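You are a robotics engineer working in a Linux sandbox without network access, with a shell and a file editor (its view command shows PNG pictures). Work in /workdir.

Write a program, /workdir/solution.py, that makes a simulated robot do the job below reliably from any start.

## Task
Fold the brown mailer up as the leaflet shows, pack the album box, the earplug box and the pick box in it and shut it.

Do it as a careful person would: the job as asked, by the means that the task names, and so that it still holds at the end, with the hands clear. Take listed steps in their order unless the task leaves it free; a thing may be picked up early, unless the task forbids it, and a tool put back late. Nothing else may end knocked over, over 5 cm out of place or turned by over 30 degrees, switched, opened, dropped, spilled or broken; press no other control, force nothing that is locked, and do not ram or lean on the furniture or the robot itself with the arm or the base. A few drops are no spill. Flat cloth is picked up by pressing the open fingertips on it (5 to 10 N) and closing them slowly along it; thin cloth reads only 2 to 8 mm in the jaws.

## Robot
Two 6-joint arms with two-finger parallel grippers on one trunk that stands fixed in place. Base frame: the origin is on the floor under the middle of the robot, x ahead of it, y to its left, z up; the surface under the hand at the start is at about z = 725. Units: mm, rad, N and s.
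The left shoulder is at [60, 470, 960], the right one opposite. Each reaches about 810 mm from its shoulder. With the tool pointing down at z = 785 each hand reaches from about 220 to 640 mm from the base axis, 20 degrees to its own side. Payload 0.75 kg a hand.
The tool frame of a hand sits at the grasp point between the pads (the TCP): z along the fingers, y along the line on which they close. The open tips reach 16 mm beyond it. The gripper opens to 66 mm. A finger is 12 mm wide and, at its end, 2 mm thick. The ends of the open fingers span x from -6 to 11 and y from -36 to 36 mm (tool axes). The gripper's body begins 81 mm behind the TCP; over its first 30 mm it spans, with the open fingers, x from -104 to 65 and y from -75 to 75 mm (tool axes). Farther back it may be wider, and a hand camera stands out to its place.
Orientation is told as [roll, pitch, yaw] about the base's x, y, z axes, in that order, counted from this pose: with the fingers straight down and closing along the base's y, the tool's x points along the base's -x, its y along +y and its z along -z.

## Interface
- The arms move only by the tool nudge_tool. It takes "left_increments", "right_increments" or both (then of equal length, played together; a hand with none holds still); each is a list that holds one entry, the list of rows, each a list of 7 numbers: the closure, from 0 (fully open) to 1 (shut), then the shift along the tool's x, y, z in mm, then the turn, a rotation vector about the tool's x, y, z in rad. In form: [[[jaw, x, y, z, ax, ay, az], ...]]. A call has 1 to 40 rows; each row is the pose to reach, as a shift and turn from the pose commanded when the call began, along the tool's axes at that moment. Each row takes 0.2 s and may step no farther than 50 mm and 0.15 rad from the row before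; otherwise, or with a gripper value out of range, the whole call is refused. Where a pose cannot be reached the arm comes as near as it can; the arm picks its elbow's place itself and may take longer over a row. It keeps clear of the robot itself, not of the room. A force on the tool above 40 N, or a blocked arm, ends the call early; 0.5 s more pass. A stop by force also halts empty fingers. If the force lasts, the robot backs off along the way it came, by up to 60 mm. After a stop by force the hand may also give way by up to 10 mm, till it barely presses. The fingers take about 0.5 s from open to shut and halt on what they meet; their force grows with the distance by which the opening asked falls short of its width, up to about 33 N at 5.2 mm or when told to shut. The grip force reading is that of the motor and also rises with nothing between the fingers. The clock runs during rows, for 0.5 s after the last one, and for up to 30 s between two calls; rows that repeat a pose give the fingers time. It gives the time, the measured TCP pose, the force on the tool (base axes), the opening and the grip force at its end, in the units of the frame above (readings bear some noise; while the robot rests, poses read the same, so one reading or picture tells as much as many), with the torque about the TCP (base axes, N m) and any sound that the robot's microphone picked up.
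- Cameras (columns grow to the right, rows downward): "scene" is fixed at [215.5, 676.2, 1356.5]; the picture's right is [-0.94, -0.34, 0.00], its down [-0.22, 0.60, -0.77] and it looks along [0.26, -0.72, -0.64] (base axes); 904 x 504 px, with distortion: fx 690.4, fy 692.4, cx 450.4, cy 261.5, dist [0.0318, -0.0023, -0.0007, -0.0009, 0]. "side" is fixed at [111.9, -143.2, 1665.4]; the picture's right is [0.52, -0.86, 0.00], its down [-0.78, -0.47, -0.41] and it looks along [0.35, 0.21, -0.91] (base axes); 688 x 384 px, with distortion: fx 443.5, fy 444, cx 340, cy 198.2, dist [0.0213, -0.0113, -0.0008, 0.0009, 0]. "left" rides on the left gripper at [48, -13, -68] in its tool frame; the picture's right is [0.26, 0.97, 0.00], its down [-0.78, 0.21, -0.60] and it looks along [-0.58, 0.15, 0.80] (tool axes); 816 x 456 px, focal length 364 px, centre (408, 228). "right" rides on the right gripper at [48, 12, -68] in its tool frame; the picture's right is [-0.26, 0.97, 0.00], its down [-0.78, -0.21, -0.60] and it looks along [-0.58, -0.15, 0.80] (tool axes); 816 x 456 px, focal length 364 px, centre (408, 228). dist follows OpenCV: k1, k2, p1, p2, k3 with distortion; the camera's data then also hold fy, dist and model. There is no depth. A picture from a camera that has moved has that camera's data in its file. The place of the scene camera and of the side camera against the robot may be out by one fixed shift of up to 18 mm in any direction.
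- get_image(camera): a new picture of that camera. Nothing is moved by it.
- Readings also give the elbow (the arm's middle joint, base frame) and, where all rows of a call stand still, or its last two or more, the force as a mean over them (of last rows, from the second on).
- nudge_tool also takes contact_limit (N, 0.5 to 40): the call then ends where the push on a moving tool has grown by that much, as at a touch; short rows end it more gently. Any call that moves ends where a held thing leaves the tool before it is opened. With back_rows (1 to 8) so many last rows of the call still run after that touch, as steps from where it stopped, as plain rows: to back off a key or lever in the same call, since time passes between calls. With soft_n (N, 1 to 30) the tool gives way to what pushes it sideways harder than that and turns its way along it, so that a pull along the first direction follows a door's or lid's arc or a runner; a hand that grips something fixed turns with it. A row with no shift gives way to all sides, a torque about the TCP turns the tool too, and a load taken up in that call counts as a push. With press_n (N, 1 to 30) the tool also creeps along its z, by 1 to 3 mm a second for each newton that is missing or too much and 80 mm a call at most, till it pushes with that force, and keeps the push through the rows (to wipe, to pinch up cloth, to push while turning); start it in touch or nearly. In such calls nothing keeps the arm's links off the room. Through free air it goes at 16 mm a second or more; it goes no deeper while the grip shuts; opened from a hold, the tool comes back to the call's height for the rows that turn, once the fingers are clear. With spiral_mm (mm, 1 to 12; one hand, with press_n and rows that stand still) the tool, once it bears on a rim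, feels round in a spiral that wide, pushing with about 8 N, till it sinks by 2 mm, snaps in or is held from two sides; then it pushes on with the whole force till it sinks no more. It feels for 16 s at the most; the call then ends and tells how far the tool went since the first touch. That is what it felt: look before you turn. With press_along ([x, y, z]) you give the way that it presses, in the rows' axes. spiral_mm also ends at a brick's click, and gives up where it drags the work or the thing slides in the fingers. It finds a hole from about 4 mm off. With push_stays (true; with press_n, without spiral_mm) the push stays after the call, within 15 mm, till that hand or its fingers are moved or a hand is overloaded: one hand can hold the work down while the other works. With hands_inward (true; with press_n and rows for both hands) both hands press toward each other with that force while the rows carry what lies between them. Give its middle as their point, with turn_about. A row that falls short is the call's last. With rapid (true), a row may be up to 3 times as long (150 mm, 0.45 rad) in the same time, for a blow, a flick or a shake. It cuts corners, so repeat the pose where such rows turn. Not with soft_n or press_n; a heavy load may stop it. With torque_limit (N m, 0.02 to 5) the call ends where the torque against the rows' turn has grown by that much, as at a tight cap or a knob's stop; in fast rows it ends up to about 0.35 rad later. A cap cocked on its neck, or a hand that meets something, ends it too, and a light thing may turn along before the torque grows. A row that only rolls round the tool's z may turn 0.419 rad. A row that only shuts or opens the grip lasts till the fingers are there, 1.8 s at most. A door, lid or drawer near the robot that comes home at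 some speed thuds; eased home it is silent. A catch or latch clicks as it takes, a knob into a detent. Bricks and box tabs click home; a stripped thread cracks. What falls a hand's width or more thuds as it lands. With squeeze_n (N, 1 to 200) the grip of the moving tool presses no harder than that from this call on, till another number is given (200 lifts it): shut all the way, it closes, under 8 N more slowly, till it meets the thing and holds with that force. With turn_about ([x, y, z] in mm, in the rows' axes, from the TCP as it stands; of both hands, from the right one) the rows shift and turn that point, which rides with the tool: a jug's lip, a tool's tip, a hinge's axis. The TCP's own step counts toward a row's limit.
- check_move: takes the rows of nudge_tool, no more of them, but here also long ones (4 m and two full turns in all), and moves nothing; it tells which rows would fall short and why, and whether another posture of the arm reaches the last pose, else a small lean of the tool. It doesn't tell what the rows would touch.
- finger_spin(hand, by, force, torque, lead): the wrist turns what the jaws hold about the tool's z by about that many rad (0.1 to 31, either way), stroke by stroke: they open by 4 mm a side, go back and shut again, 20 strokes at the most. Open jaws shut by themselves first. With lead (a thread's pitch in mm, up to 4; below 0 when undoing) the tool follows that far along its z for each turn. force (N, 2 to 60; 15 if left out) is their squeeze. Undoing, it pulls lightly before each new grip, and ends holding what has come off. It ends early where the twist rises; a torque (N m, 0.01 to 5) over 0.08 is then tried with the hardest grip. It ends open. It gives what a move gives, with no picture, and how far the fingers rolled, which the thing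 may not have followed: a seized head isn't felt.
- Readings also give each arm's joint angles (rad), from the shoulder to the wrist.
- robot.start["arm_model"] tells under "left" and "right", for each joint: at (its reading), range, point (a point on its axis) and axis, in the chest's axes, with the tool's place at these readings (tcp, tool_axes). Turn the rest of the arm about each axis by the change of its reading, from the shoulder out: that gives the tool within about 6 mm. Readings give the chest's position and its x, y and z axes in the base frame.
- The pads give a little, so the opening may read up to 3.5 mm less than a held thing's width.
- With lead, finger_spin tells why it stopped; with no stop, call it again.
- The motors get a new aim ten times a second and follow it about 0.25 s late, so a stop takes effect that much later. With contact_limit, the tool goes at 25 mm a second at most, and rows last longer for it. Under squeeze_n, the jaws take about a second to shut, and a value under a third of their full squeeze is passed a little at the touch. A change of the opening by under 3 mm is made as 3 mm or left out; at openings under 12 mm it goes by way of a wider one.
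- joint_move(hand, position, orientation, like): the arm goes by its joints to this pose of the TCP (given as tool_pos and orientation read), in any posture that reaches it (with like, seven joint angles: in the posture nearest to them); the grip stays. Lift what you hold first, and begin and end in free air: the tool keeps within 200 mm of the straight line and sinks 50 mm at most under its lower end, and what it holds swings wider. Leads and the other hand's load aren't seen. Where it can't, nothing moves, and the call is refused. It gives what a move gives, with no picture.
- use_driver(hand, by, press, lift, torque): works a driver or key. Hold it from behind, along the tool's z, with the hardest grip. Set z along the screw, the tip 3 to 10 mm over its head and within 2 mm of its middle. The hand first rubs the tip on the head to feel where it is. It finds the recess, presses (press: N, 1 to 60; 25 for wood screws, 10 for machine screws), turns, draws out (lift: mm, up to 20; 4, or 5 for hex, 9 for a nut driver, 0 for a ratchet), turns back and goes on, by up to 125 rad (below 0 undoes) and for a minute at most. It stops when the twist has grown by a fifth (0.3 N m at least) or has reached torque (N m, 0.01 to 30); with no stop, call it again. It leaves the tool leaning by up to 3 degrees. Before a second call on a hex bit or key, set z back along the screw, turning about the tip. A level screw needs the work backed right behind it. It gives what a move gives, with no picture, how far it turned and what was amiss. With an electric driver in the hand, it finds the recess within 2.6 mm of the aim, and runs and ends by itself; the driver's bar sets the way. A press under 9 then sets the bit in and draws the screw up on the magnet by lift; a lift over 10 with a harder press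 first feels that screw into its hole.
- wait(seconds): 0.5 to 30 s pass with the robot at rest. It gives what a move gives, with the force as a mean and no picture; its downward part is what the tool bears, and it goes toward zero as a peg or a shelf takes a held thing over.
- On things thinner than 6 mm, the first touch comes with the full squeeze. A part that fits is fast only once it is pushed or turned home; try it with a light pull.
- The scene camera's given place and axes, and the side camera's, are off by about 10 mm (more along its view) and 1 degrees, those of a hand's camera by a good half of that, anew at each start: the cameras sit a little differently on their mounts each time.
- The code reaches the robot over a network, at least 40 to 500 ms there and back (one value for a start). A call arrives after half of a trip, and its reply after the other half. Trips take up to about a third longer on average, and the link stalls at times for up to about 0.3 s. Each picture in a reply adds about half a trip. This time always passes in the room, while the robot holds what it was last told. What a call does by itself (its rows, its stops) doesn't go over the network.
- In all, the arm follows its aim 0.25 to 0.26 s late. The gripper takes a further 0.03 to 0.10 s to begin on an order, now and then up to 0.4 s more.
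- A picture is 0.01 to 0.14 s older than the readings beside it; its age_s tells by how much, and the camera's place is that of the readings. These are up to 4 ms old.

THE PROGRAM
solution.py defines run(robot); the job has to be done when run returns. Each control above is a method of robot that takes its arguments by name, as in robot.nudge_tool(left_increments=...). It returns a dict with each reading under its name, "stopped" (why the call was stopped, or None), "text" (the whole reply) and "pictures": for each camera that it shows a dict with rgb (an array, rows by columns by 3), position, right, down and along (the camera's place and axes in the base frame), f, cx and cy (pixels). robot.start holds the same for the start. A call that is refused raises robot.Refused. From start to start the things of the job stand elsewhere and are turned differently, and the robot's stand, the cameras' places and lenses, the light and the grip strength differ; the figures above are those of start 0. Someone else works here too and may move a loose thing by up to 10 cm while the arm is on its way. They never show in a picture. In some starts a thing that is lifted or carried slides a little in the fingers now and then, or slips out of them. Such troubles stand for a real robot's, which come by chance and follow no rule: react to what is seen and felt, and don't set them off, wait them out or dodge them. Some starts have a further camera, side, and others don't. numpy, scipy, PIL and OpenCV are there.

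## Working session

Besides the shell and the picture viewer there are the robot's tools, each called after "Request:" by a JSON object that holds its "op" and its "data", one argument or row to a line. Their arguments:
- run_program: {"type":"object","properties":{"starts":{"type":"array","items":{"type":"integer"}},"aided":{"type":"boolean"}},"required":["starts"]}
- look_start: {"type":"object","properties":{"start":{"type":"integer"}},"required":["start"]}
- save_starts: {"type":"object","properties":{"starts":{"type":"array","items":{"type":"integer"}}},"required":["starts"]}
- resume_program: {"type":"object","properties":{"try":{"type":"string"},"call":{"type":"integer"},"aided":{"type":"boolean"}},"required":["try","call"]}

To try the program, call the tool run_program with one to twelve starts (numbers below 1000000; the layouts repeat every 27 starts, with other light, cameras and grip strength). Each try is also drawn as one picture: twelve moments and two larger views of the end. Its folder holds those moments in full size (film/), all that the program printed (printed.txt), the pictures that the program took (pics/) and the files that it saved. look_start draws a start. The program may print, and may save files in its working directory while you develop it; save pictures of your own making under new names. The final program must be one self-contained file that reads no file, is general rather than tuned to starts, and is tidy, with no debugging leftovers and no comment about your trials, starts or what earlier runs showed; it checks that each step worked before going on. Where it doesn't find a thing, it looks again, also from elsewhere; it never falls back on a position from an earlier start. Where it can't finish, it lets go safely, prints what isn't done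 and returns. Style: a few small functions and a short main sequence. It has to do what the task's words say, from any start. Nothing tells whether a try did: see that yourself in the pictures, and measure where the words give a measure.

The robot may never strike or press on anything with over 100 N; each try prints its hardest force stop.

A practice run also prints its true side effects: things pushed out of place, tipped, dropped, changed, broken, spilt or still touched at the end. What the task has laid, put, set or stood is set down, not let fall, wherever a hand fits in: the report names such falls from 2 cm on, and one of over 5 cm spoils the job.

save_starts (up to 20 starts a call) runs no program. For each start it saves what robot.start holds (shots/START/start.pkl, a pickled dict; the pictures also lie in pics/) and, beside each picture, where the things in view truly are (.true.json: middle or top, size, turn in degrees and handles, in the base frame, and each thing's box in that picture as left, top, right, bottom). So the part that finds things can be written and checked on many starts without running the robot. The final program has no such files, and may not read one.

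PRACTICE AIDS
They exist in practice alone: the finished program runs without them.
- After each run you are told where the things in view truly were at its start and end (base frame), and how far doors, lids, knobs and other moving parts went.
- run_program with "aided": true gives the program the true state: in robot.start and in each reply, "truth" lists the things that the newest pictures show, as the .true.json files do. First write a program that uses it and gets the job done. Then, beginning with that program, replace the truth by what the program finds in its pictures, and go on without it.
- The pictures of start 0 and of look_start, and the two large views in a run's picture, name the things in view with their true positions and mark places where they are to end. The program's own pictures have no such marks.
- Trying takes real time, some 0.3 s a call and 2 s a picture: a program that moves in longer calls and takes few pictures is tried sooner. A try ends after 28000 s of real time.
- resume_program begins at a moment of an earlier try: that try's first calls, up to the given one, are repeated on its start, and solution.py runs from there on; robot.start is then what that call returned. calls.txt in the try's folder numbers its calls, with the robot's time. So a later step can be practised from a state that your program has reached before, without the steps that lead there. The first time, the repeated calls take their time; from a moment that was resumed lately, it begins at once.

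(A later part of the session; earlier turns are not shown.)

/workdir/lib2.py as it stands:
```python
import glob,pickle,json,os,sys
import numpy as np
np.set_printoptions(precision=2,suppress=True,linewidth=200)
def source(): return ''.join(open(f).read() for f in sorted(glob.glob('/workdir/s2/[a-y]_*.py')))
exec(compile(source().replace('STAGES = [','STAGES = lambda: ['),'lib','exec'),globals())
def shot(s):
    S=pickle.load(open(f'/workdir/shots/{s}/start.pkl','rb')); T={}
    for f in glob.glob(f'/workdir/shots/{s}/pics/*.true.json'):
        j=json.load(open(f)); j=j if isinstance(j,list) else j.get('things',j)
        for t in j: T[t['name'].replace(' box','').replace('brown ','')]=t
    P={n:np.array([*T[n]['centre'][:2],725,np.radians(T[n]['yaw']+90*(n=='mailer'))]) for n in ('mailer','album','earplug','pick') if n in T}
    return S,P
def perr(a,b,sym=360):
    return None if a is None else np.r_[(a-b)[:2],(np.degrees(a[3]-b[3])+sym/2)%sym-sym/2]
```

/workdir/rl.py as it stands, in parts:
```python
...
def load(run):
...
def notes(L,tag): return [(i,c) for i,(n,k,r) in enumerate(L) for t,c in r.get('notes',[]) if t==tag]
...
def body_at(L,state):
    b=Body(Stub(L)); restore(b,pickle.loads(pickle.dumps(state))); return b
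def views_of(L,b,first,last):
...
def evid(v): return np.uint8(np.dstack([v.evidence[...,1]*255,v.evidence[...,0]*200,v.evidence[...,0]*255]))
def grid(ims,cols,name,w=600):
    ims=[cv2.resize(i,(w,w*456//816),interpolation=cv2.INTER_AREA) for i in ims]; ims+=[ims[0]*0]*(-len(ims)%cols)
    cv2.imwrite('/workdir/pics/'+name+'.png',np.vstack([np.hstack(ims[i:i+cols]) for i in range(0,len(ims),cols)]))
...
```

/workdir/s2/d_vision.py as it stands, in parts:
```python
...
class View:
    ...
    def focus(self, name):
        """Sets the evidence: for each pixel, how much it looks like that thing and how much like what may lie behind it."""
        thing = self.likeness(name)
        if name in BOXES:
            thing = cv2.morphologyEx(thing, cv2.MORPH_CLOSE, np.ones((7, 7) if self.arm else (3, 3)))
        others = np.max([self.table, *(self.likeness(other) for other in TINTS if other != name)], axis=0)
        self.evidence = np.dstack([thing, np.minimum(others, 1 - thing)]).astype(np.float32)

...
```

Request:
{"op": "run_program", "data": {
  "starts": [0,3,9,12,18,20],
  "aided": true
}}

```text
start 0: the program ran to its end; ended at 522 s after 238 calls; force stops 0; side effects: mailer right side is still touched; picture: runs/045_start0/film.png
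truly, at the start (base frame, mm): brown mailer middle [312.0, 42.0, 726.0], turned -83.0 degrees; album box middle [481.0, 295.0, 733.0], turned -93.0 degrees; brown mailer inside top [316.0, 42.0, 728.0], turned -83.0 degrees; earplug box middle [467.0, -282.0, 733.0], turned -159.0 degrees; pick box middle [587.0, 217.0, 733.0], turned -177.0 degrees; brown mailer left back ear middle [382.0, 152.0, 726.0], turned to 0.0 degrees (shut 90.0, open 0.0); brown mailer right outer wall middle [327.0, -77.0, 726.0], turned to -0.0 degrees (shut 90.0, open 0.0); brown mailer right wall top middle [332.0, -115.0, 726.0], turned to -0.0 degrees (shut 90.0, open 0.0); brown mailer left wall top middle [293.0, 198.0, 726.0], turned to -0.0 degrees (shut 90.0, open 0.0); brown mailer right inner wall middle [336.0, -153.0, 726.0], turned to -0.0 degrees (shut 90.0, open 0.0); brown mailer left outer wall middle [298.0, 160.0, 726.0], turned to -0.0 degrees (shut 90.0, open 0.0); brown mailer left inner wall middle [288.0, 236.0, 726.0], turned to -0.0 degrees (shut 90.0, open 0.0); brown mailer left lid wing middle [465.0, 159.0, 726.0], turned to 0.0 degrees (shut 90.0, open 0.0); brown mailer right front ear middle [242.0, -69.0, 726.0], turned to -0.0 degrees (shut 90.0, open 0.0); brown mailer right back ear middle [407.0, -49.0, 726.0], turned to 0.0 degrees (shut 90.0, open 0.0); brown mailer back wall middle [396.0, 52.0, 726.0], turned to -0.0 degrees (shut 90.0, open 0.0)
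truly, at the end (base frame, mm): brown mailer middle [416.0, -20.0, 726.0], turned -110.0 degrees; album box middle [502.0, 289.0, 733.0], turned -31.0 degrees; brown mailer inside top [420.0, -21.0, 728.0], turned -110.0 degrees; earplug box middle [500.0, -312.0, 733.0], turned -1.0 degrees; pick box middle [616.0, 337.0, 733.0], turned 179.0 degrees; brown mailer right wall top middle [363.0, -168.0, 727.0], turned to 1.2 degrees (shut 90.0, open 0.0); brown mailer right outer wall middle [376.0, -132.0, 726.0], turned to -0.0 degrees (shut 90.0, open 0.0); brown mailer right inner wall middle [350.0, -204.0, 727.0], turned to -0.0 degrees (shut 90.0, open 0.0); brown mailer right front ear middle [316.0, -92.0, 753.0], turned to 0.1 degrees (shut 90.0, open 0.0); brown mailer right back ear middle [456.0, -142.0, 744.0], turned to 0.0 degrees (shut 90.0, open 0.0); brown mailer right lid wing middle [525.0, -163.0, 785.0], turned to 0.0 degrees (shut 90.0, open 0.0); brown mailer front wall middle [350.0, 4.0, 754.0], turned to 52.3 degrees (shut 90.0, open 0.0); brown mailer back wall middle [491.0, -47.0, 744.0], turned to 30.2 degrees (shut 90.0, open 0.0); brown mailer lid middle [559.0, -71.0, 786.0], turned to -0.5 degrees (shut 90.0, open 0.0); brown mailer left front ear middle [391.0, 95.0, 759.0], turned to 24.8 degrees (shut 90.0, open 0.0); brown mailer left inner wall middle [482.0, 165.0, 727.0], turned to -0.0 degrees (shut 90.0, open 0.0)
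truly, parts that move: brown mailer left back ear turns from 90 (shut) to 0 (open) degrees: 0 at the start, -0.1 to 53.2 on the way, 23.7 at the end; brown mailer right outer wall turns from 90 (shut) to 0 (open) degrees: -0 at the start, -0.1 to 0.1 on the way, -0 at the end; brown mailer right wall top turns from 90 (shut) to 0 (open) degrees: -0 at the start, -0 to 1.6 on the way, 1.2 at the end; brown mailer left wall top turns from 90 (shut) to 0 (open) degrees: -0 at the start, -0 to 0.8 on the way, 0.5 at the end; brown mailer right inner wall turns from 90 (shut) to 0 (open) degrees: -0 at the start, -0 to -0 on the way, -0 at the end; brown mailer left outer wall turns from 90 (shut) to 0 (open) degrees: -0 at the start, -0.3 to 0.1 on the way, -0 at the end; brown mailer left inner wall turns from 90 (shut) to 0 (open) degrees: -0 at the start, -0 to -0 on the way, -0 at the end; brown mailer left lid wing turns from 90 (shut) to 0 (open) degrees: 0 at the start, -1.5 to 0.1 on the way, -1.2 at the end
misfit 0.3586217083264984 [214, 202, 160, 158, 120, 165, 212, 198, 166, 177, 115, 185]
scene 280
side 314
140 no truth for ['back']
208 no truth for ['front']
FAILED 238 wrapped/stand_walls/wrapped/wrapped/inspect/look_round/look these creases did not stay folded: ['back']
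cpu 30

start 3: the program ran to its end; ended at 201 s after 111 calls; force stops 0; side effects: none; picture: runs/045_start3/film.png
truly, at the start (base frame, mm): brown mailer middle [326.0, 16.0, 726.0], turned -99.0 degrees; album box middle [671.0, 254.0, 733.0], turned -18.0 degrees; brown mailer inside top [329.0, 16.0, 728.0], turned -99.0 degrees; earplug box middle [404.0, -344.0, 733.0], turned -138.0 degrees; pick box middle [592.0, 175.0, 733.0], turned -176.0 degrees; brown mailer left outer wall middle [344.0, 134.0, 726.0], turned to -0.0 degrees (shut 90.0, open 0.0); brown mailer left wall top middle [350.0, 172.0, 726.0], turned to -0.0 degrees (shut 90.0, open 0.0); brown mailer left inner wall middle [356.0, 210.0, 726.0], turned to -0.0 degrees (shut 90.0, open 0.0); brown mailer left front ear middle [260.0, 129.0, 726.0], turned to -0.0 degrees (shut 90.0, open 0.0); brown mailer left back ear middle [423.0, 103.0, 726.0], turned to 0.0 degrees (shut 90.0, open 0.0); brown mailer front wall middle [242.0, 29.0, 726.0], turned to -0.0 degrees (shut 90.0, open 0.0); brown mailer right wall top middle [301.0, -140.0, 726.0], turned to -0.0 degrees (shut 90.0, open 0.0); brown mailer right outer wall middle [307.0, -101.0, 726.0], turned to -0.0 degrees (shut 90.0, open 0.0); brown mailer right inner wall middle [295.0, -177.0, 726.0], turned to -0.0 degrees (shut 90.0, open 0.0); brown mailer back wall middle [409.0, 3.0, 726.0], turned to -0.0 degrees (shut 90.0, open 0.0); brown mailer right back ear middle [392.0, -97.0, 726.0], turned to 0.0 degrees (shut 90.0, open 0.0)
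truly, at the end (base frame, mm): brown mailer middle [326.0, 16.0, 726.0], turned -99.0 degrees; album box middle [671.0, 254.0, 733.0], turned -18.0 degrees; brown mailer inside top [329.0, 16.0, 728.0], turned -99.0 degrees; earplug box middle [505.0, -309.0, 733.0], turned -151.0 degrees; pick box middle [592.0, 175.0, 733.0], turned -176.0 degrees; brown mailer left inner wall middle [356.0, 210.0, 726.0], turned to -0.0 degrees (shut 90.0, open 0.0); brown mailer left wall top middle [350.0, 172.0, 726.0], turned to -0.0 degrees (shut 90.0, open 0.0); brown mailer right inner wall middle [295.0, -177.0, 726.0], turned to -0.0 degrees (shut 90.0, open 0.0); brown mailer left outer wall middle [344.0, 134.0, 726.0], turned to -0.0 degrees (shut 90.0, open 0.0); brown mailer right wall top middle [301.0, -140.0, 726.0], turned to -0.0 degrees (shut 90.0, open 0.0); brown mailer left front ear middle [260.0, 129.0, 726.0], turned to -0.0 degrees (shut 90.0, open 0.0); brown mailer right outer wall middle [307.0, -101.0, 726.0], turned to -0.0 degrees (shut 90.0, open 0.0); brown mailer left back ear middle [423.0, 103.0, 726.0], turned to 0.0 degrees (shut 90.0, open 0.0); brown mailer right back ear middle [392.0, -97.0, 726.0], turned to 0.0 degrees (shut 90.0, open 0.0); brown mailer right lid wing middle [474.0, -107.0, 726.0], turned to 0.0 degrees (shut 90.0, open 0.0); brown mailer right front ear middle [228.0, -71.0, 726.0], turned to -0.0 degrees (shut 90.0, open 0.0)
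truly, parts that move: brown mailer left outer wall turns from 90 (shut) to 0 (open) degrees: -0 at the start, -0 to -0 on the way, -0 at the end; brown mailer left wall top turns from 90 (shut) to 0 (open) degrees: -0 at the start, -0 to -0 on the way, -0 at the end; brown mailer left inner wall turns from 90 (shut) to 0 (open) degrees: -0 at the start, -0 to -0 on the way, -0 at the end; brown mailer left front ear turns from 90 (shut) to 0 (open) degrees: -0 at the start, -0 to -0 on the way, -0 at the end; brown mailer left back ear turns from 90 (shut) to 0 (open) degrees: 0 at the start, 0 to 0 on the way, 0 at the end; brown mailer front wall turns from 90 (shut) to 0 (open) degrees: -0 at the start, -0 to -0 on the way, -0 at the end; brown mailer right wall top turns from 90 (shut) to 0 (open) degrees: -0 at the start, -0 to -0 on the way, -0 at the end; brown mailer right outer wall turns from 90 (shut) to 0 (open) degrees: -0 at the start, -0 to -0 on the way, -0 at the end
misfit 0.48796212019126617 [222, 177, 165, 173, 105, 187, 202, 202, 168, 193, 116, 165]
scene 242
side 289
Trying again: the pick box is not where it was seen
Trying again: the pick box is not where it was seen
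Trying again: the pick box is not where it was seen
Trying again: the pick box is not where it was seen
FAILED 111 wrapped/clear_room/carry/wrapped/find_boxes/look_round/look the pick box could not be moved
cpu 18

start 9: the program ran to its end; ended at 274 s after 147 calls; force stops 0; side effects: none; picture: runs/045_start9/film.png
truly, at the start (base frame, mm): brown mailer middle [279.0, -80.0, 726.0], turned -120.0 degrees; album box middle [241.0, 156.0, 733.0], turned 113.0 degrees; brown mailer inside top [283.0, -82.0, 728.0], turned -120.0 degrees; earplug box middle [436.0, -361.0, 733.0], turned -36.0 degrees; pick box middle [514.0, 124.0, 733.0], turned -37.0 degrees; brown mailer left wall top middle [359.0, 56.0, 726.0], turned to -0.0 degrees (shut 90.0, open 0.0); brown mailer left inner wall middle [378.0, 89.0, 726.0], turned to -0.0 degrees (shut 90.0, open 0.0); brown mailer left outer wall middle [339.0, 22.0, 726.0], turned to -0.0 degrees (shut 90.0, open 0.0); brown mailer left front ear middle [259.0, 49.0, 726.0], turned to -0.0 degrees (shut 90.0, open 0.0); brown mailer left back ear middle [402.0, -35.0, 726.0], turned to 0.0 degrees (shut 90.0, open 0.0); brown mailer front wall middle [206.0, -38.0, 726.0], turned to 0.0 degrees (shut 90.0, open 0.0); brown mailer right back ear middle [299.0, -210.0, 726.0], turned to 0.0 degrees (shut 90.0, open 0.0); brown mailer back wall middle [352.0, -123.0, 726.0], turned to -0.0 degrees (shut 90.0, open 0.0); brown mailer right outer wall middle [219.0, -183.0, 726.0], turned to -0.0 degrees (shut 90.0, open 0.0); brown mailer left lid wing middle [472.0, -80.0, 726.0], turned to 0.0 degrees (shut 90.0, open 0.0); brown mailer right lid wing middle [373.0, -249.0, 726.0],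 turned to 0.0 degrees (shut 90.0, open 0.0)
truly, at the end (base frame, mm): brown mailer middle [279.0, -80.0, 726.0], turned -120.0 degrees; album box middle [241.0, 156.0, 733.0], turned 113.0 degrees; brown mailer inside top [283.0, -82.0, 728.0], turned -120.0 degrees; earplug box middle [505.0, -316.0, 733.0], turned 0.0 degrees; pick box middle [469.0, 156.0, 733.0], turned -37.0 degrees; brown mailer right lid wing middle [373.0, -249.0, 726.0], turned to 0.0 degrees (shut 90.0, open 0.0); brown mailer right back ear middle [299.0, -210.0, 726.0], turned to 0.0 degrees (shut 90.0, open 0.0); brown mailer right wall top middle [199.0, -216.0, 726.0], turned to -0.0 degrees (shut 90.0, open 0.0); brown mailer right inner wall middle [180.0, -249.0, 726.0], turned to -0.0 degrees (shut 90.0, open 0.0); brown mailer right outer wall middle [219.0, -183.0, 726.0], turned to -0.0 degrees (shut 90.0, open 0.0); brown mailer lid middle [424.0, -165.0, 726.0], turned to -0.0 degrees (shut 90.0, open 0.0); brown mailer back wall middle [352.0, -123.0, 726.0], turned to -0.0 degrees (shut 90.0, open 0.0); brown mailer tuck flap middle [492.0, -205.0, 726.0], turned to -0.0 degrees (shut 90.0, open 0.0); brown mailer left inner wall middle [378.0, 89.0, 726.0], turned to -0.0 degrees (shut 90.0, open 0.0); brown mailer left wall top middle [359.0, 56.0, 726.0], turned to -0.0 degrees (shut 90.0, open 0.0); brown mailer right front ear middle [156.0, -126.0, 726.0], turned to -0.0 degrees (shut 90.0, open 0.0)
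truly, parts that move: brown mailer left wall top turns from 90 (shut) to 0 (open) degrees: -0 at the start, -0 to -0 on the way, -0 at the end; brown mailer left inner wall turns from 90 (shut) to 0 (open) degrees: -0 at the start, -0 to -0 on the way, -0 at the end; brown mailer left outer wall turns from 90 (shut) to 0 (open) degrees: -0 at the start, -0 to -0 on the way, -0 at the end; brown mailer left front ear turns from 90 (shut) to 0 (open) degrees: -0 at the start, -0 to -0 on the way, -0 at the end; brown mailer left back ear turns from 90 (shut) to 0 (open) degrees: 0 at the start, 0 to 0 on the way, 0 at the end; brown mailer front wall turns from 90 (shut) to 0 (open) degrees: 0 at the start, 0 to 0 on the way, 0 at the end; brown mailer right back ear turns from 90 (shut) to 0 (open) degrees: 0 at the start, 0 to 0 on the way, 0 at the end; brown mailer back wall turns from 90 (shut) to 0 (open) degrees: -0 at the start, -0 to -0 on the way, -0 at the end
misfit 0.4831310008482437 [190, 175, 141, 170, 164, 190, 206, 203, 141, 173, 133, 188]
scene 153
side 267
Trying again: the pick box is not where it was seen
Trying again: the pick box slid in the fingers
Trying again: the pick box slid in the fingers
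Trying again: the pick box slid in the fingers
FAILED 147 wrapped/clear_room/carry/wrapped/find_boxes/look_round/look the pick box could not be moved
cpu 18

start 12: the program ran to its end; ended at 312 s after 142 calls; force stops 0; side effects: none; picture: runs/045_start12/film.png
truly, at the start (base frame, mm): brown mailer middle [279.0, -118.0, 726.0], turned -83.0 degrees; album box middle [374.0, 161.0, 733.0], turned -38.0 degrees; brown mailer inside top [283.0, -117.0, 728.0], turned -83.0 degrees; earplug box middle [487.0, -287.0, 733.0], turned -139.0 degrees; pick box middle [494.0, 123.0, 733.0], turned -74.0 degrees; brown mailer right back ear middle [374.0, -208.0, 726.0], turned to 0.0 degrees (shut 90.0, open 0.0); brown mailer right outer wall middle [294.0, -236.0, 726.0], turned to -0.0 degrees (shut 90.0, open 0.0); brown mailer right wall top middle [299.0, -274.0, 726.0], turned to -0.0 degrees (shut 90.0, open 0.0); brown mailer right lid wing middle [456.0, -194.0, 726.0], turned to 0.0 degrees (shut 90.0, open 0.0); brown mailer right inner wall middle [303.0, -312.0, 726.0], turned to -0.0 degrees (shut 90.0, open 0.0); brown mailer back wall middle [363.0, -107.0, 726.0], turned to -0.0 degrees (shut 90.0, open 0.0); brown mailer right front ear middle [209.0, -229.0, 726.0], turned to -0.0 degrees (shut 90.0, open 0.0); brown mailer lid middle [445.0, -97.0, 726.0], turned to -0.0 degrees (shut 90.0, open 0.0); brown mailer left inner wall middle [254.0, 77.0, 726.0], turned to -0.0 degrees (shut 90.0, open 0.0); brown mailer left wall top middle [259.0, 39.0, 726.0], turned to -0.0 degrees (shut 90.0, open 0.0); brown mailer left back ear middle [348.0, -6.0, 726.0], turned to 0.0 degrees (shut 90.0, open 0.0)
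truly, at the end (base frame, mm): brown mailer middle [279.0, -118.0, 726.0], turned -83.0 degrees; album box middle [374.0, 161.0, 733.0], turned -38.0 degrees; brown mailer inside top [283.0, -117.0, 728.0], turned -83.0 degrees; earplug box middle [487.0, -287.0, 733.0], turned -139.0 degrees; pick box middle [495.0, 123.0, 733.0], turned -74.0 degrees; brown mailer right inner wall middle [303.0, -312.0, 726.0], turned to -0.0 degrees (shut 90.0, open 0.0); brown mailer right wall top middle [299.0, -274.0, 726.0], turned to -0.0 degrees (shut 90.0, open 0.0); brown mailer right outer wall middle [294.0, -236.0, 726.0], turned to -0.0 degrees (shut 90.0, open 0.0); brown mailer right back ear middle [374.0, -208.0, 726.0], turned to 0.0 degrees (shut 90.0, open 0.0); brown mailer right front ear middle [209.0, -229.0, 726.0], turned to -0.0 degrees (shut 90.0, open 0.0); brown mailer right lid wing middle [456.0, -194.0, 726.0], turned to 0.0 degrees (shut 90.0, open 0.0); brown mailer back wall middle [363.0, -107.0, 726.0], turned to -0.0 degrees (shut 90.0, open 0.0); brown mailer front wall middle [195.0, -128.0, 726.0], turned to 0.0 degrees (shut 90.0, open 0.0); brown mailer left inner wall middle [254.0, 77.0, 726.0], turned to -0.0 degrees (shut 90.0, open 0.0); brown mailer lid middle [445.0, -97.0, 726.0], turned to -0.0 degrees (shut 90.0, open 0.0); brown mailer left wall top middle [259.0, 39.0, 726.0], turned to -0.0 degrees (shut 90.0, open 0.0)
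truly, parts that move: brown mailer right back ear turns from 90 (shut) to 0 (open) degrees: 0 at the start, 0 to 0 on the way, 0 at the end; brown mailer right outer wall turns from 90 (shut) to 0 (open) degrees: -0 at the start, -0 to -0 on the way, -0 at the end; brown mailer right wall top turns from 90 (shut) to 0 (open) degrees: -0 at the start, -0 to -0 on the way, -0 at the end; brown mailer right lid wing turns from 90 (shut) to 0 (open) degrees: 0 at the start, 0 to 0 on the way, 0 at the end; brown mailer right inner wall turns from 90 (shut) to 0 (open) degrees: -0 at the start, -0 to -0 on the way, -0 at the end; brown mailer back wall turns from 90 (shut) to 0 (open) degrees: -0 at the start, -0 to -0 on the way, -0 at the end; brown mailer right front ear turns from 90 (shut) to 0 (open) degrees: -0 at the start, -0 to -0 on the way, -0 at the end; brown mailer lid turns from 90 (shut) to 0 (open) degrees: -0 at the start, -0 to -0 on the way, -0 at the end
misfit 0.47150112470604466 [230, 188, 140, 172, 156, 172, 216, 177, 158, 154, 124, 194]
scene 82
side 310
Trying again: the pick box slid in the fingers
Trying again: the pick box slid in the fingers
Trying again: the pick box slid in the fingers
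Trying again: the pick box slid in the fingers
FAILED 142 wrapped/clear_room/carry/wrapped/find_boxes/look_round/look the pick box could not be moved
cpu 16

start 18: the program ran to its end; ended at 430 s after 199 calls; force stops 0; side effects: mailer right side is still touched; picture: runs/045_start18/film.png
truly, at the start (base frame, mm): brown mailer middle [270.0, 165.0, 726.0], turned -120.0 degrees; album box middle [513.0, 287.0, 733.0], turned 134.0 degrees; brown mailer inside top [273.0, 163.0, 728.0], turned -120.0 degrees; earplug box middle [456.0, -138.0, 733.0], turned 172.0 degrees; pick box middle [451.0, 414.0, 733.0], turned 158.0 degrees; brown mailer right lid wing middle [364.0, -4.0, 726.0], turned to 0.0 degrees (shut 90.0, open 0.0); brown mailer right back ear middle [290.0, 35.0, 726.0], turned to 0.0 degrees (shut 90.0, open 0.0); brown mailer lid middle [414.0, 80.0, 726.0], turned to -0.0 degrees (shut 90.0, open 0.0); brown mailer back wall middle [343.0, 122.0, 726.0], turned to -0.0 degrees (shut 90.0, open 0.0); brown mailer tuck flap middle [482.0, 40.0, 726.0], turned to -0.0 degrees (shut 90.0, open 0.0); brown mailer right outer wall middle [210.0, 62.0, 726.0], turned to -0.0 degrees (shut 90.0, open 0.0); brown mailer right wall top middle [190.0, 28.0, 726.0], turned to -0.0 degrees (shut 90.0, open 0.0); brown mailer right inner wall middle [171.0, -4.0, 726.0], turned to -0.0 degrees (shut 90.0, open 0.0); brown mailer left lid wing middle [463.0, 165.0, 726.0], turned to 0.0 degrees (shut 90.0, open 0.0); brown mailer left back ear middle [393.0, 210.0, 726.0], turned to 0.0 degrees (shut 90.0, open 0.0); brown mailer left inner wall middle [369.0, 333.0, 726.0], turned to -0.0 degrees (shut 90.0, open 0.0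)
truly, at the end (base frame, mm): brown mailer middle [391.0, -8.0, 726.0], turned -101.0 degrees; album box middle [513.0, 287.0, 733.0], turned 134.0 degrees; brown mailer inside top [395.0, -9.0, 728.0], turned -101.0 degrees; earplug box middle [505.0, -254.0, 733.0], turned 180.0 degrees; pick box middle [451.0, 414.0, 733.0], turned 158.0 degrees; brown mailer right wall top middle [360.0, -163.0, 726.0], turned to 1.2 degrees (shut 90.0, open 0.0); brown mailer right outer wall middle [368.0, -125.0, 726.0], turned to -0.1 degrees (shut 90.0, open 0.0); brown mailer right inner wall middle [353.0, -200.0, 727.0], turned to -0.0 degrees (shut 90.0, open 0.0); brown mailer right front ear middle [298.0, -93.0, 749.0], turned to -0.2 degrees (shut 90.0, open 0.0); brown mailer right back ear middle [448.0, -123.0, 744.0], turned to 1.3 degrees (shut 90.0, open 0.0); brown mailer right lid wing middle [521.0, -134.0, 784.0], turned to 0.1 degrees (shut 90.0, open 0.0); brown mailer front wall middle [317.0, 6.0, 750.0], turned to 41.5 degrees (shut 90.0, open 0.0); brown mailer back wall middle [470.0, -24.0, 744.0], turned to 29.5 degrees (shut 90.0, open 0.0); brown mailer lid middle [541.0, -38.0, 785.0], turned to -0.4 degrees (shut 90.0, open 0.0); brown mailer left front ear middle [344.0, 103.0, 756.0], turned to 24.7 degrees (shut 90.0, open 0.0); brown mailer left back ear middle [484.0, 75.0, 751.0], turned to 24.3 degrees (shut 90.0, open 0.0)
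truly, parts that move: brown mailer right lid wing turns from 90 (shut) to 0 (open) degrees: 0 at the start, 0 to 0.1 on the way, 0.1 at the end; brown mailer right back ear turns from 90 (shut) to 0 (open) degrees: 0 at the start, -0.1 to 1.4 on the way, 1.3 at the end; brown mailer lid turns from 90 (shut) to 0 (open) degrees: -0 at the start, -0.4 to -0 on the way, -0.4 at the end; brown mailer back wall turns from 90 (shut) to 0 (open) degrees: -0 at the start, -0 to 77.8 on the way, 29.5 at the end; brown mailer tuck flap turns from 90 (shut) to 0 (open) degrees: -0 at the start, -0 to -0 on the way, -0 at the end; brown mailer right outer wall turns from 90 (shut) to 0 (open) degrees: -0 at the start, -0.1 to 0.6 on the way, -0.1 at the end; brown mailer right wall top turns from 90 (shut) to 0 (open) degrees: -0 at the start, -0 to 1.3 on the way, 1.2 at the end; brown mailer right inner wall turns from 90 (shut) to 0 (open) degrees: -0 at the start, -0 to -0 on the way, -0 at the end
misfit 0.5330520731493593 [182, 172, 146, 163, 186, 186, 174, 190, 144, 152, 131, 189]
scene 220
side 257
Trying again: the earplug box is not where it was seen
123 no truth for ['back']
169 no truth for ['front']
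FAILED 199 wrapped/stand_walls/wrapped/wrapped/inspect/look_round/look these creases did not stay folded: ['back']
cpu 27

start 20: the program ran to its end; ended at 406 s after 196 calls; force stops 0; side effects: mailer right side is still touched; picture: runs/045_start20/film.png
truly, at the start (base frame, mm): brown mailer middle [350.0, 4.0, 726.0], turned -113.0 degrees; album box middle [485.0, 286.0, 733.0], turned 143.0 degrees; brown mailer inside top [354.0, 2.0, 728.0], turned -113.0 degrees; earplug box middle [388.0, -256.0, 733.0], turned 32.0 degrees; pick box middle [617.0, 286.0, 733.0], turned 99.0 degrees; brown mailer right front ear middle [234.0, -56.0, 726.0], turned to -0.0 degrees (shut 90.0, open 0.0); brown mailer right outer wall middle [303.0, -105.0, 726.0], turned to -0.0 degrees (shut 90.0, open 0.0); brown mailer right wall top middle [288.0, -141.0, 726.0], turned to -0.0 degrees (shut 90.0, open 0.0); brown mailer front wall middle [273.0, 37.0, 726.0], turned to 0.0 degrees (shut 90.0, open 0.0); brown mailer right inner wall middle [273.0, -176.0, 726.0], turned to -0.0 degrees (shut 90.0, open 0.0); brown mailer right back ear middle [386.0, -122.0, 726.0], turned to 0.0 degrees (shut 90.0, open 0.0); brown mailer left inner wall middle [428.0, 184.0, 726.0], turned to -0.0 degrees (shut 90.0, open 0.0); brown mailer left wall top middle [413.0, 149.0, 726.0], turned to -0.0 degrees (shut 90.0, open 0.0); brown mailer left front ear middle [314.0, 130.0, 726.0], turned to -0.0 degrees (shut 90.0, open 0.0); brown mailer left outer wall middle [397.0, 113.0, 726.0], turned to -0.0 degrees (shut 90.0, open 0.0); brown mailer back wall middle [428.0, -30.0, 726.0], turned to -0.0 degrees (shut 90.0, open 0.0)
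truly, at the end (base frame, mm): brown mailer middle [402.0, 5.0, 727.0], turned -100.0 degrees; album box middle [497.0, 304.0, 733.0], turned 150.0 degrees; brown mailer inside top [406.0, 4.0, 728.0], turned -100.0 degrees; earplug box middle [514.0, -299.0, 733.0], turned -119.0 degrees; pick box middle [617.0, 286.0, 733.0], turned 99.0 degrees; brown mailer right wall top middle [373.0, -150.0, 726.0], turned to 1.3 degrees (shut 90.0, open 0.0); brown mailer right outer wall middle [380.0, -112.0, 726.0], turned to -0.1 degrees (shut 90.0, open 0.0); brown mailer right inner wall middle [366.0, -188.0, 727.0], turned to -0.0 degrees (shut 90.0, open 0.0); brown mailer right front ear middle [310.0, -82.0, 749.0], turned to -0.7 degrees (shut 90.0, open 0.0); brown mailer right back ear middle [461.0, -109.0, 743.0], turned to 0.3 degrees (shut 90.0, open 0.0); brown mailer right lid wing middle [534.0, -119.0, 783.0], turned to 0.1 degrees (shut 90.0, open 0.0); brown mailer front wall middle [328.0, 18.0, 750.0], turned to 41.8 degrees (shut 90.0, open 0.0); brown mailer back wall middle [481.0, -10.0, 744.0], turned to 28.6 degrees (shut 90.0, open 0.0); brown mailer lid middle [552.0, -23.0, 783.0], turned to -0.1 degrees (shut 90.0, open 0.0); brown mailer left front ear middle [352.0, 115.0, 755.0], turned to 22.7 degrees (shut 90.0, open 0.0); brown mailer left back ear middle [493.0, 89.0, 750.0], turned to 23.8 degrees (shut 90.0, open 0.0)
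truly, parts that move: brown mailer right front ear turns from 90 (shut) to 0 (open) degrees: -0 at the start, -1.4 to 0.1 on the way, -0.7 at the end; brown mailer right outer wall turns from 90 (shut) to 0 (open) degrees: -0 at the start, -0.1 to 0.6 on the way, -0.1 at the end; brown mailer right wall top turns from 90 (shut) to 0 (open) degrees: -0 at the start, -0 to 1.4 on the way, 1.3 at the end; brown mailer front wall turns from 90 (shut) to 0 (open) degrees: 0 at the start, 0 to 83.2 on the way, 41.8 at the end; brown mailer right inner wall turns from 90 (shut) to 0 (open) degrees: -0 at the start, -0 to -0 on the way, -0 at the end; brown mailer right back ear turns from 90 (shut) to 0 (open) degrees: 0 at the start, -0.2 to 0.3 on the way, 0.3 at the end; brown mailer left inner wall turns from 90 (shut) to 0 (open) degrees: -0 at the start, -0 to -0 on the way, -0 at the end; brown mailer left wall top turns from 90 (shut) to 0 (open) degrees: -0 at the start, -0 to 1.1 on the way, 0.8 at the end
misfit 0.5544647124801313 [212, 195, 148, 156, 174, 188, 223, 203, 147, 173, 136, 215]
scene 144
side 348
120 no truth for ['back']
166 no truth for ['front']
FAILED 196 wrapped/stand_walls/wrapped/wrapped/inspect/look_round/look these creases did not stay folded: ['back']
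cpu 22
```

```bash
cd /workdir; python3 an3.py 045_start0 045_start18 045_start20 | grep -v "find\|sight" | cut -c1-200; python3 an3.py 045_start3 045_start9 045_start12 045_start18| grep  "==\|sight\|slipped" | awk '!s[$2$3$4$5]++' | cut -c1-120
```

```text
== 045_start0
50 slipped earplug ([1.1, 0.0, 0.7], np.float64(0.4)) true [502.0, -314.0, 761.0] 1 w 46.7
70 slipped pick ([0.9, 0.0, 0.7], np.float64(-0.4)) true [615.0, 337.0, 761.0] 0 w 43.9
90 slipped album ([-2.3, 0.0, 0.5], np.float64(0.1)) true [502.0, 289.0, 761.0] 0 w 48.8
104 ['lift_back'] lr M312,42,7 e[-0.2, -0.1, -0.1] 
114 ['lift_back'] lr M313,-5,0 e[1.1, 0.8, -0.5] 
128 ['lift_back'] lr M314,-4,0 e[1.0, 1.3, -0.5] Lbe=23/25 
143 ['lift_back'] lr M314,-3,-1 e[1.0, -0.6, 0.2] back=?/33 Lbe=24/23 
153 ['lift_front'] lr M363,-8,-1 e[0.7, 2.2, -0.4] back=?/30 Lbe=24/26 
167 ['lift_front'] lr M363,-8,-1 e[0.7, 2.9, -0.5] back=?/30 Lfe=24/24 Lbe=24/25 
189 ['lift_front'] lr M395,-15,-12 e[1.1, 2.2, -0.2] front=41/40 back=?/30 Lfe=25/27 Lbe=?/26 
211 ['lift_front'] lr M415,-21,-20 e[1.4, 2.8, 0.3] front=?/52 back=?/30 Lfe=25/26 Lbe=24/28 
222 ['stand_walls'] l M416,-20,-20 e[1.4, 2.6, 0.1] front=52/52 back=30/31 Lfe=?/27 Lbe=24/22 
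230 ['stand_walls'] l M416,-20,-20 e[1.2, 3.2, 0.2] front=52/52 back=30/30 Lfe=25/25 Lbe=?/23 
238 ['stand_walls'] l M416,-20,-20 e[1.2, 3.5, 0.2] front=52/52 back=30/30 Lfe=25/24 Lbe=?/24 
== 045_start18
63 slipped earplug ([-0.5, 0.0, 0.4], np.float64(-0.1)) true [504.0, -255.0, 761.0] 0 w 46.6
77 ['lift_back'] lr M270,165,-30 e[0.3, -0.7, -0.0] 
87 ['lift_back'] lr M279,27,-8 e[1.8, 1.3, 0.2] 
97 ['lift_back'] lr M282,-4,1 e[2.4, 1.2, 0.3] 
111 ['lift_back'] lr M282,-3,1 e[2.8, 0.7, 0.3] Lbe=24/22 
126 ['lift_back'] lr M283,-3,0 e[3.2, 0.7, 0.8] back=?/33 Lbe=25/25 
136 ['lift_front'] lr M359,-5,-1 e[2.4, 2.1, 0.9] back=?/29 Lbe=24/25 
150 ['lift_front'] lr M359,-4,-1 e[2.7, 2.3, 0.8] back=?/30 Lfe=24/27 Lbe=24/27 
172 ['lift_front'] lr M390,-9,-11 e[2.7, 1.7, 0.1] front=?/41 back=?/29 Lfe=25/28 Lbe=24/25 
183 ['stand_walls'] l M391,-8,-11 e[2.4, 0.7, 0.1] front=42/-4 back=30/29 Lfe=?/27 Lbe=?/22 
191 ['stand_walls'] l M391,-8,-11 e[2.1, 1.3, 0.1] front=42/41 back=30/29 Lfe=?/26 Lbe=?/22 
199 ['stand_walls'] l M391,-8,-11 e[2.4, 1.4, 0.1] front=42/41 back=30/29 Lfe=25/26 Lbe=24/23 
== 045_start20
50 slipped earplug ([-0.6, 0.0, -0.1], np.float64(-1.2)) true [512.0, -300.0, 762.0] 0 w 46.6
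70 slipped album ([-0.9, 0.0, 1.8], np.float64(0.4)) true [499.0, 304.0, 760.0] 0 w 48.8
84 ['lift_back'] lr M350,4,-23 e[0.8, -0.9, -0.0] 
94 ['lift_back'] lr M340,6,-2 e[0.3, -0.1, 0.4] 
108 ['lift_back'] lr M341,7,-2 e[-0.0, -0.1, 0.2] Lbe=23/25 
123 ['lift_back'] lr M342,8,-2 e[0.6, -0.3, 0.0] back=?/32 Lbe=24/25 
133 ['lift_front'] lr M369,5,0 e[0.5, -0.7, 0.2] back=?/30 Lbe=24/25 
147 ['lift_front'] lr M370,6,0 e[0.6, -0.2, -0.2] back=?/30 Lfe=22/20 Lbe=24/24 
169 ['lift_front'] lr M399,2,-10 e[-0.7, -0.3, -0.1] front=?/42 back=?/29 Lfe=23/381 Lbe=24/-342 
180 ['stand_walls'] l M401,4,-11 e[1.5, -1.4, 0.9] front=42/41 back=29/30 Lfe=?/25 Lbe=?/21 
188 ['stand_walls'] l M402,5,-10 e[0.6, -2.0, -0.0] front=42/41 back=29/29 Lfe=23/26 Lbe=?/23 
196 ['stand_walls'] l M402,5,-10 e[1.4, -1.0, -0.1] front=42/40 back=29/31 Lfe=23/29 Lbe=24/25 
== 045_start3
42 sight earplug 2.5 [6.78 2.64 0.98]
44 sight earplug 0.6 [7.33 2.56 0.99]
50 slipped earplug ([1.6, 0.0, 0.5], np.float64(-0.5)) true [507.0, -309.0, 761.0] 0 w 46.4
62 sight pick 1.5 [-2.38  2.63  0.82]
64 sight pick raised [-2.38  2.63  0.82]
75 sight pick 2.2 [-2.76  2.21  0.99]
77 sight pick raised [-2.76  2.21  0.99]
88 sight pick 1.8 [-2.58  3.07  0.79]
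90 sight pick raised [-2.58  3.07  0.79]
101 sight pick 1.4 [-2.78  3.07  0.84]
103 sight pick raised [-2.78  3.07  0.84]
== 045_start9
42 sight earplug 1.1 [1.46 3.43 0.46]
44 sight earplug 0.7 [1.99 2.98 0.56]
50 slipped earplug ([-0.7, 0.0, 0.9], np.float64(-0.1)) true [503.0, -317.0, 761.0] 0 w 46.6
62 sight pick 4.9 [-3.83  3.41  0.49]
64 sight pick raised [ 43.17 -29.59   0.49]
75 sight pick 2.7 [-2.26  1.44  0.03]
77 sight pick 0.3 [-2.23  1.72  0.27]Traceback (most recent call last):
  File "/workdir/an3.py", line 21, in <module>
    for run in sys.argv[1:]: show(run)
                             ~~~~^^^^^
  File "/workdir/an3.py", line 12, in show
    n=c['args'][0]; R=c['result']; print(i,'slipped',n,R if isinstance(R,str) else (R[0].round(1).tolist(),np.degrees(rotvec(R[1]))[1].round(1)),'true',t[n]['centre'],t[n]['tilt'],'w',r['reading'][c['hand']+'_gripper_width'])
                                                                                    ~^^^
TypeError: 'NoneType' object is not subscriptable
```

```bash
cd /workdir; grep -n "def lift_wall" -A22 src/ops.py | head -60; grep -n "def overfold" -B8 -A14 src/ops.py | head -50; grep -ln "overfold" src/exp*.py
```

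```text
(no output)
```

```bash
cd /workdir; cat > t5.py <<'EOF'
from rl import *
ims=[]
for run,tag,k in (('045_start3','sight',3),('045_start9','slipped',1),('045_start12','slipped',0)):
    L=load(run); i,c=notes(L,tag)[k]; b=body_at(L,c['before']); V=views_of(L,b,c['first'],i); v=V['left']; v.focus('pick')
    ims+=[v.rgb[:,:,::-1],evid(v)]
    m=(v.saturation>0.4)&(v.light>0.3)&(v.hue>62); print(np.percentile(v.hue[m],[5,25,50,75,95]),np.percentile(v.saturation[m],[5,25,50,75,95]))
grid(ims,2,'m')
EOF
python3 t5.py
```

```text
[74.52 77.43 79.32 81.69 85.21] [0.44 0.59 0.8  1.21 2.52]
[72.95 77.23 80.71 82.91 84.77] [0.46 0.74 1.15 1.62 2.6 ]
[72.94 75.66 79.47 83.26 85.3 ] [0.44 0.6  0.99 1.68 2.59]
```

View /workdir/pics/m.png

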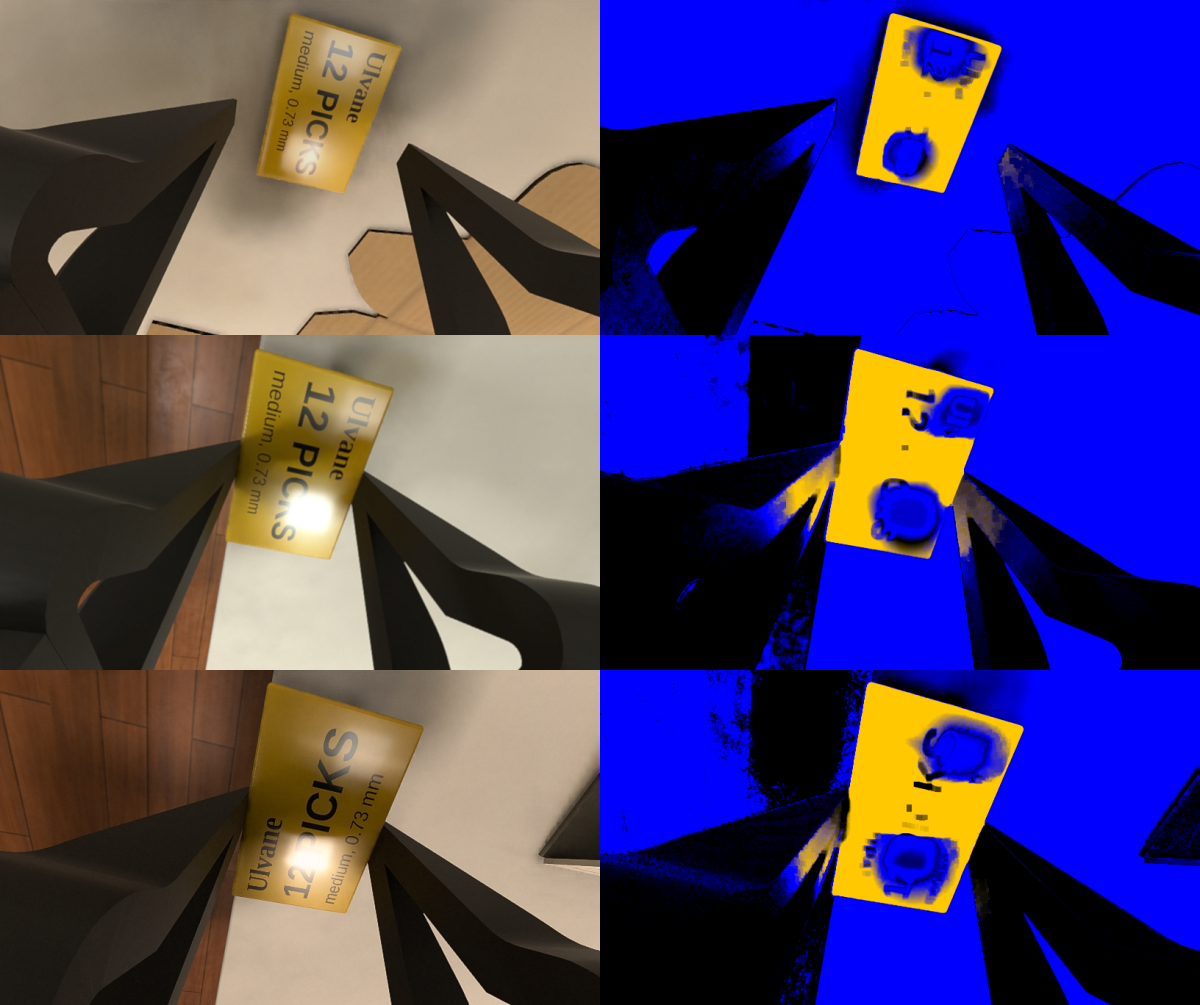

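```bash
cd /workdir; grep -n "^def " src/ops.py | tr '\n' ' ' | cut -c1-1500; grep -n "front" src/exp*.py | grep -v "ear\|grip_front\|leave_front" | cut -c1-170 | head -30; for r in 019 020 021 022 023 024 025 026; do echo "== $r $(grep -c . runs/${r}*/printed.txt)"; grep -i "front" runs/${r}*/printed.txt | head -4 | cut -c1-150; done
```

```text
6:def way(body, arm, point, axes, width, finger=0, push=(0, 0, 0)): 13:def slack(step, by=(0, 0, 0)): 17:def press(body, arm, spot, axes, width, push, over=60): 23:def let_go(body, arm, height=40): 27:def face(angles, panel, point, force=0.0): 33:def prise(body, arm, u, rim, radius, top): 47:def under_wall(body, arm, wall, angle): 55:def raise_wall(body, arm, wall, top): 66:def behind_lid(body, arm, angle, v=52, force=0.7): 71:def drag(body, goal): 88:def hold_side(body, arm, force=14): 92:def on_front(body, arm, z, width, push=0): 96:def grip_front(body, arm): 103:def leave_front(body, arm): 108:def on_ear(body, arm, wall, angle, force=0.0): 117:def fold_ear(body, arm, wall, dwell=12): 128:def side_angles(outer, rolled): 133:def under_side(body, arm, angle, force=0.0): 138:def raise_side(body, arm, holder): 151:def leaning(out, back): 159:def rolling(body, arm, outer, rolled, force=2.0): 169:def astride(body, arm, z, width, v=80, push=0): 173:def roll_side(body, arm): 184:def seat(body, arm): 194:def leave_side(body, arm): 199:def inside_lid(body, arm, angle, force=0.0): 204:def open_lid(body, arm, top=-62): 216:def on_back(body, arm, back, lid, v, axes, force): 221:def fold_back(body, arm): 237:def stand_back(body, arm): 247:def joints(arm, step): 251:def travel(body, goals, speed=225): 260:def ease(arm, step): 272:def grasp_for(arm, pose, holds): 278:def take(body, arm, name, pose): 287:def put_in(body, arm, name, hold, level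): 305:def on_side(body, arm, z, width, push=0):
src/exp10.py:6:    body.move({R: [R.goal._replace(width=30.0, push=np.zeros(3))]}); body.move({R: [on_front(body, R, 50, 30)]}); body.move({R: [on_front(body, R, 50, 0)]}
src/exp13.py:9:    body.move({R: [slack(on_front(body, R, 105, 50), (0, -120, 0))]}, 200); follow(body)
src/exp14.py:5:    body.move({old: [slack(old.goal, (0, 170 * old.side, 20))], new: [slack(on_front(body, new, 105, 50), (0, 170 * new.side, 20))]}, 200); follow(body)
src/exp16.py:18:    for wall, table in (("back", BACK), ("front", FRONT)):
src/exp17.py:5:    body.move({old: [slack(old.goal, (0, 170 * old.side, 20))], new: [slack(on_front(body, new, 105, 50), (0, 170 * new.side, 20))]}, 200); follow(body)
src/exp18.py:5:    body.move({old: [slack(old.goal, (0, 170 * old.side, 20))], new: [slack(on_front(body, new, 105, 50), (0, 170 * new.side, 20))]}, 200); follow(body)
src/exp18.py:9:def to_front(body, arm):
src/exp18.py:10:    travel(body, {arm: slack(on_front(body, arm, 105, 50), (0, 130 * arm.side, 20))}); follow(body)
src/exp18.py:14:def off_front(body, arm):
src/exp18.py:28:    to_front(body, R)
src/exp18.py:33:    off_front(body, R)
src/exp6.py:21:    raise_wall(body, L, "front", 135)
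src/exp6.py:23:    body.move({L: [under_wall(body, L, "front", a) for a in (120, 100, 85)]}, 80); report(body, "back off")
src/exp6.py:24:    body.move({L: [slack(L.goal, (0, 50, 10))]}, 100); report(body, "front free")
src/exp6.py:25:    checkpoint(body, "front")
src/exp7.py:7:        place, push = face({"front": a}, "front", (-49 - r, 45), f)
== 019 11
9 top 100: l(-41,40,64) e(-1,-5,8) | M375,3,-9 back=22 front=100 Lbe=23 Lfe=22 Ltop=2
10 free: | M375,2,-9 back=22 front=39 Lbe=23 Lfe=22 Lout=3
11 top 100: l(-41,40,64) e(-0,-5,8) | M376,2,-9 back=22 front=100 Lbe=23 Lfe=21 Ltop=2
12 dwell: | M376,3,-9 back=22 front=101 Lbe=23 Lfe=15 Ltop=2
== 020 10
1 start: l(-104,49,36) e(1,1,-1) | M377,3,-9 back=22 front=73 Lbe=23 Lfe=7
2 top 135: l(-16,43,39) e(-2,-2,1) | M377,3,-9 back=22 front=138 Lbe=23 Lfe=-6 Ltop=4 Rfe=-6
3 free: | M377,3,-9 back=22 front=81 Lbe=23 Lfe=5 Ltop=4
4 top 135: l(-15,44,40) e(-0,-1,2) | M377,3,-9 back=22 front=138 Lbe=23 Lfe=-7 Ltop=4 Rfe=-7
== 021 12
7 dragged: l(-2,143,5) e(-2,-1,2) r(3,-145,5) e(3,-1,2) | M368,3,-1 front=85 Lbe=23 Lfe=-4 Ltop=4 Rfe=-10
10 settled: l(-5,144,5) e(-5,-0,2) r(4,-144,6) e(4,-0,3) | M368,3,-1 front=85 Lbe=23 Lfe=-4 Ltop=4 Rfe=-10
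11 after: | M368,3,-1 front=85 Lbe=23 Lfe=-4 Ltop=4 Rfe=-10
14 straddle: r(216,-44,77) e(-0,-1,1) | M369,3,-1 front=85 Lbe=23 Lfe=-4 Ltop=3
== 022 13
3 top: r(-121,-54,104) e(1,-1,0) | M367,2,-2 front=85 Lfe=-4 Ltop=4 lid=19 Rfe=-10
4 dwell: | M367,2,-2 front=85 Lbe=-2 Lfe=-4 Ltop=4 lid=19 Rfe=-10
6 free: | M367,2,-2 front=85 Lbe=8 Lfe=-4 Ltop=4 lid=9
10 gripped: r(-50,-38,46) e(1,0,-0) | M367,2,-2 back=78 front=89 Lbe=8 Lfe=-4 Ltop=4 lid=9 Rfe=-10
== 023 24
6 back ear 62: l(22,94,37) e(-3,-3,2) | M365,1,-2 back=88 front=90 Lbe=76 Lfe=-4 Ltop=4 lid=8 Rfe=-10
7 back ear 136: l(35,56,40) e(-1,-1,1) | M365,1,-2 back=61 front=90 Lbe=135 Lfe=-4 Ltop=4 lid=8 Rfe=-10
8 free: | M365,1,-2 back=61 front=90 Lbe=75 Lfe=-4 Ltop=4 Rfe=-10
10 front ear 62: l(-26,97,33) e(-1,-0,1) | M365,0,-2 back=61 front=90 Lbe=75 Lfe=67 Ltop=4 Rfe=-10
== 024 11
1 squeezed: | M366,0,-4 back=62 front=91 Lbe=89 Lfe=89 Lin=70 Lout=89 Ltop=94 Rfe=-10
3 open: | M366,0,-4 back=62 front=91 Lbe=89 Lfe=89 Lin=65 Lout=89 Ltop=94 Rfe=-10
4 up: | M366,0,-3 back=62 front=91 Lbe=75 Lfe=88 Lin=38 Lout=51 Ltop=54 Rfe=-10
9 lid 70: l(80,50,183) e(1,1,1) | M366,1,-3 back=71 front=91 Lfe=88 Lin=38 lid=8 Rfe=-10
== 025 9
1 low: l(3,70,12) e(3,3,2) | M365,0,-3 back=62 front=91 Lbe=90 Lfe=90 Lin=59 Lout=90 Ltop=98 Rfe=-10
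2 squeezed: l(5,82,12) e(5,2,2) | M366,0,-3 back=62 front=91 Lbe=89 Lfe=90 Lin=109 Lout=90 Ltop=71 Rfe=-10
4 open: l(0,77,14) e(0,-3,2) | M366,0,-3 back=62 front=91 Lbe=89 Lfe=90 Lin=109 Lout=90 Ltop=70 Rfe=-10
5 up: l(-26,77,103) e(0,-1,1) | M366,0,-3 back=62 front=91 Lbe=89 Lfe=90 Lin=109 Lout=90 Ltop=70 Rfe=-10
== 026 20
1 over: l(-15,68,79) e(-0,1,-1) | M366,0,-3 back=62 front=91 Lbe=89 Lfe=90 Lin=109 Lout=90 Ltop=70 Rfe=-10
2 press 3: l(-15,68,73) e(0,0,1) | M366,0,-3 back=62 front=91 Lbe=90 Lfe=90 Lin=109 Lout=90 Ltop=69 Rfe=-10
3 press 8: l(-14,68,71) e(1,-0,-1) | M366,0,-3 back=62 front=91 Lbe=89 Lfe=89 Lin=64 Lout=89 Ltop=90 Rfe=-10
4 press 14: l(-15,68,69) e(0,-0,-3) | M366,0,-3 back=62 front=91 Lbe=89 Lfe=89 Lin=60 Lout=89 Ltop=98 Rfe=-10
```

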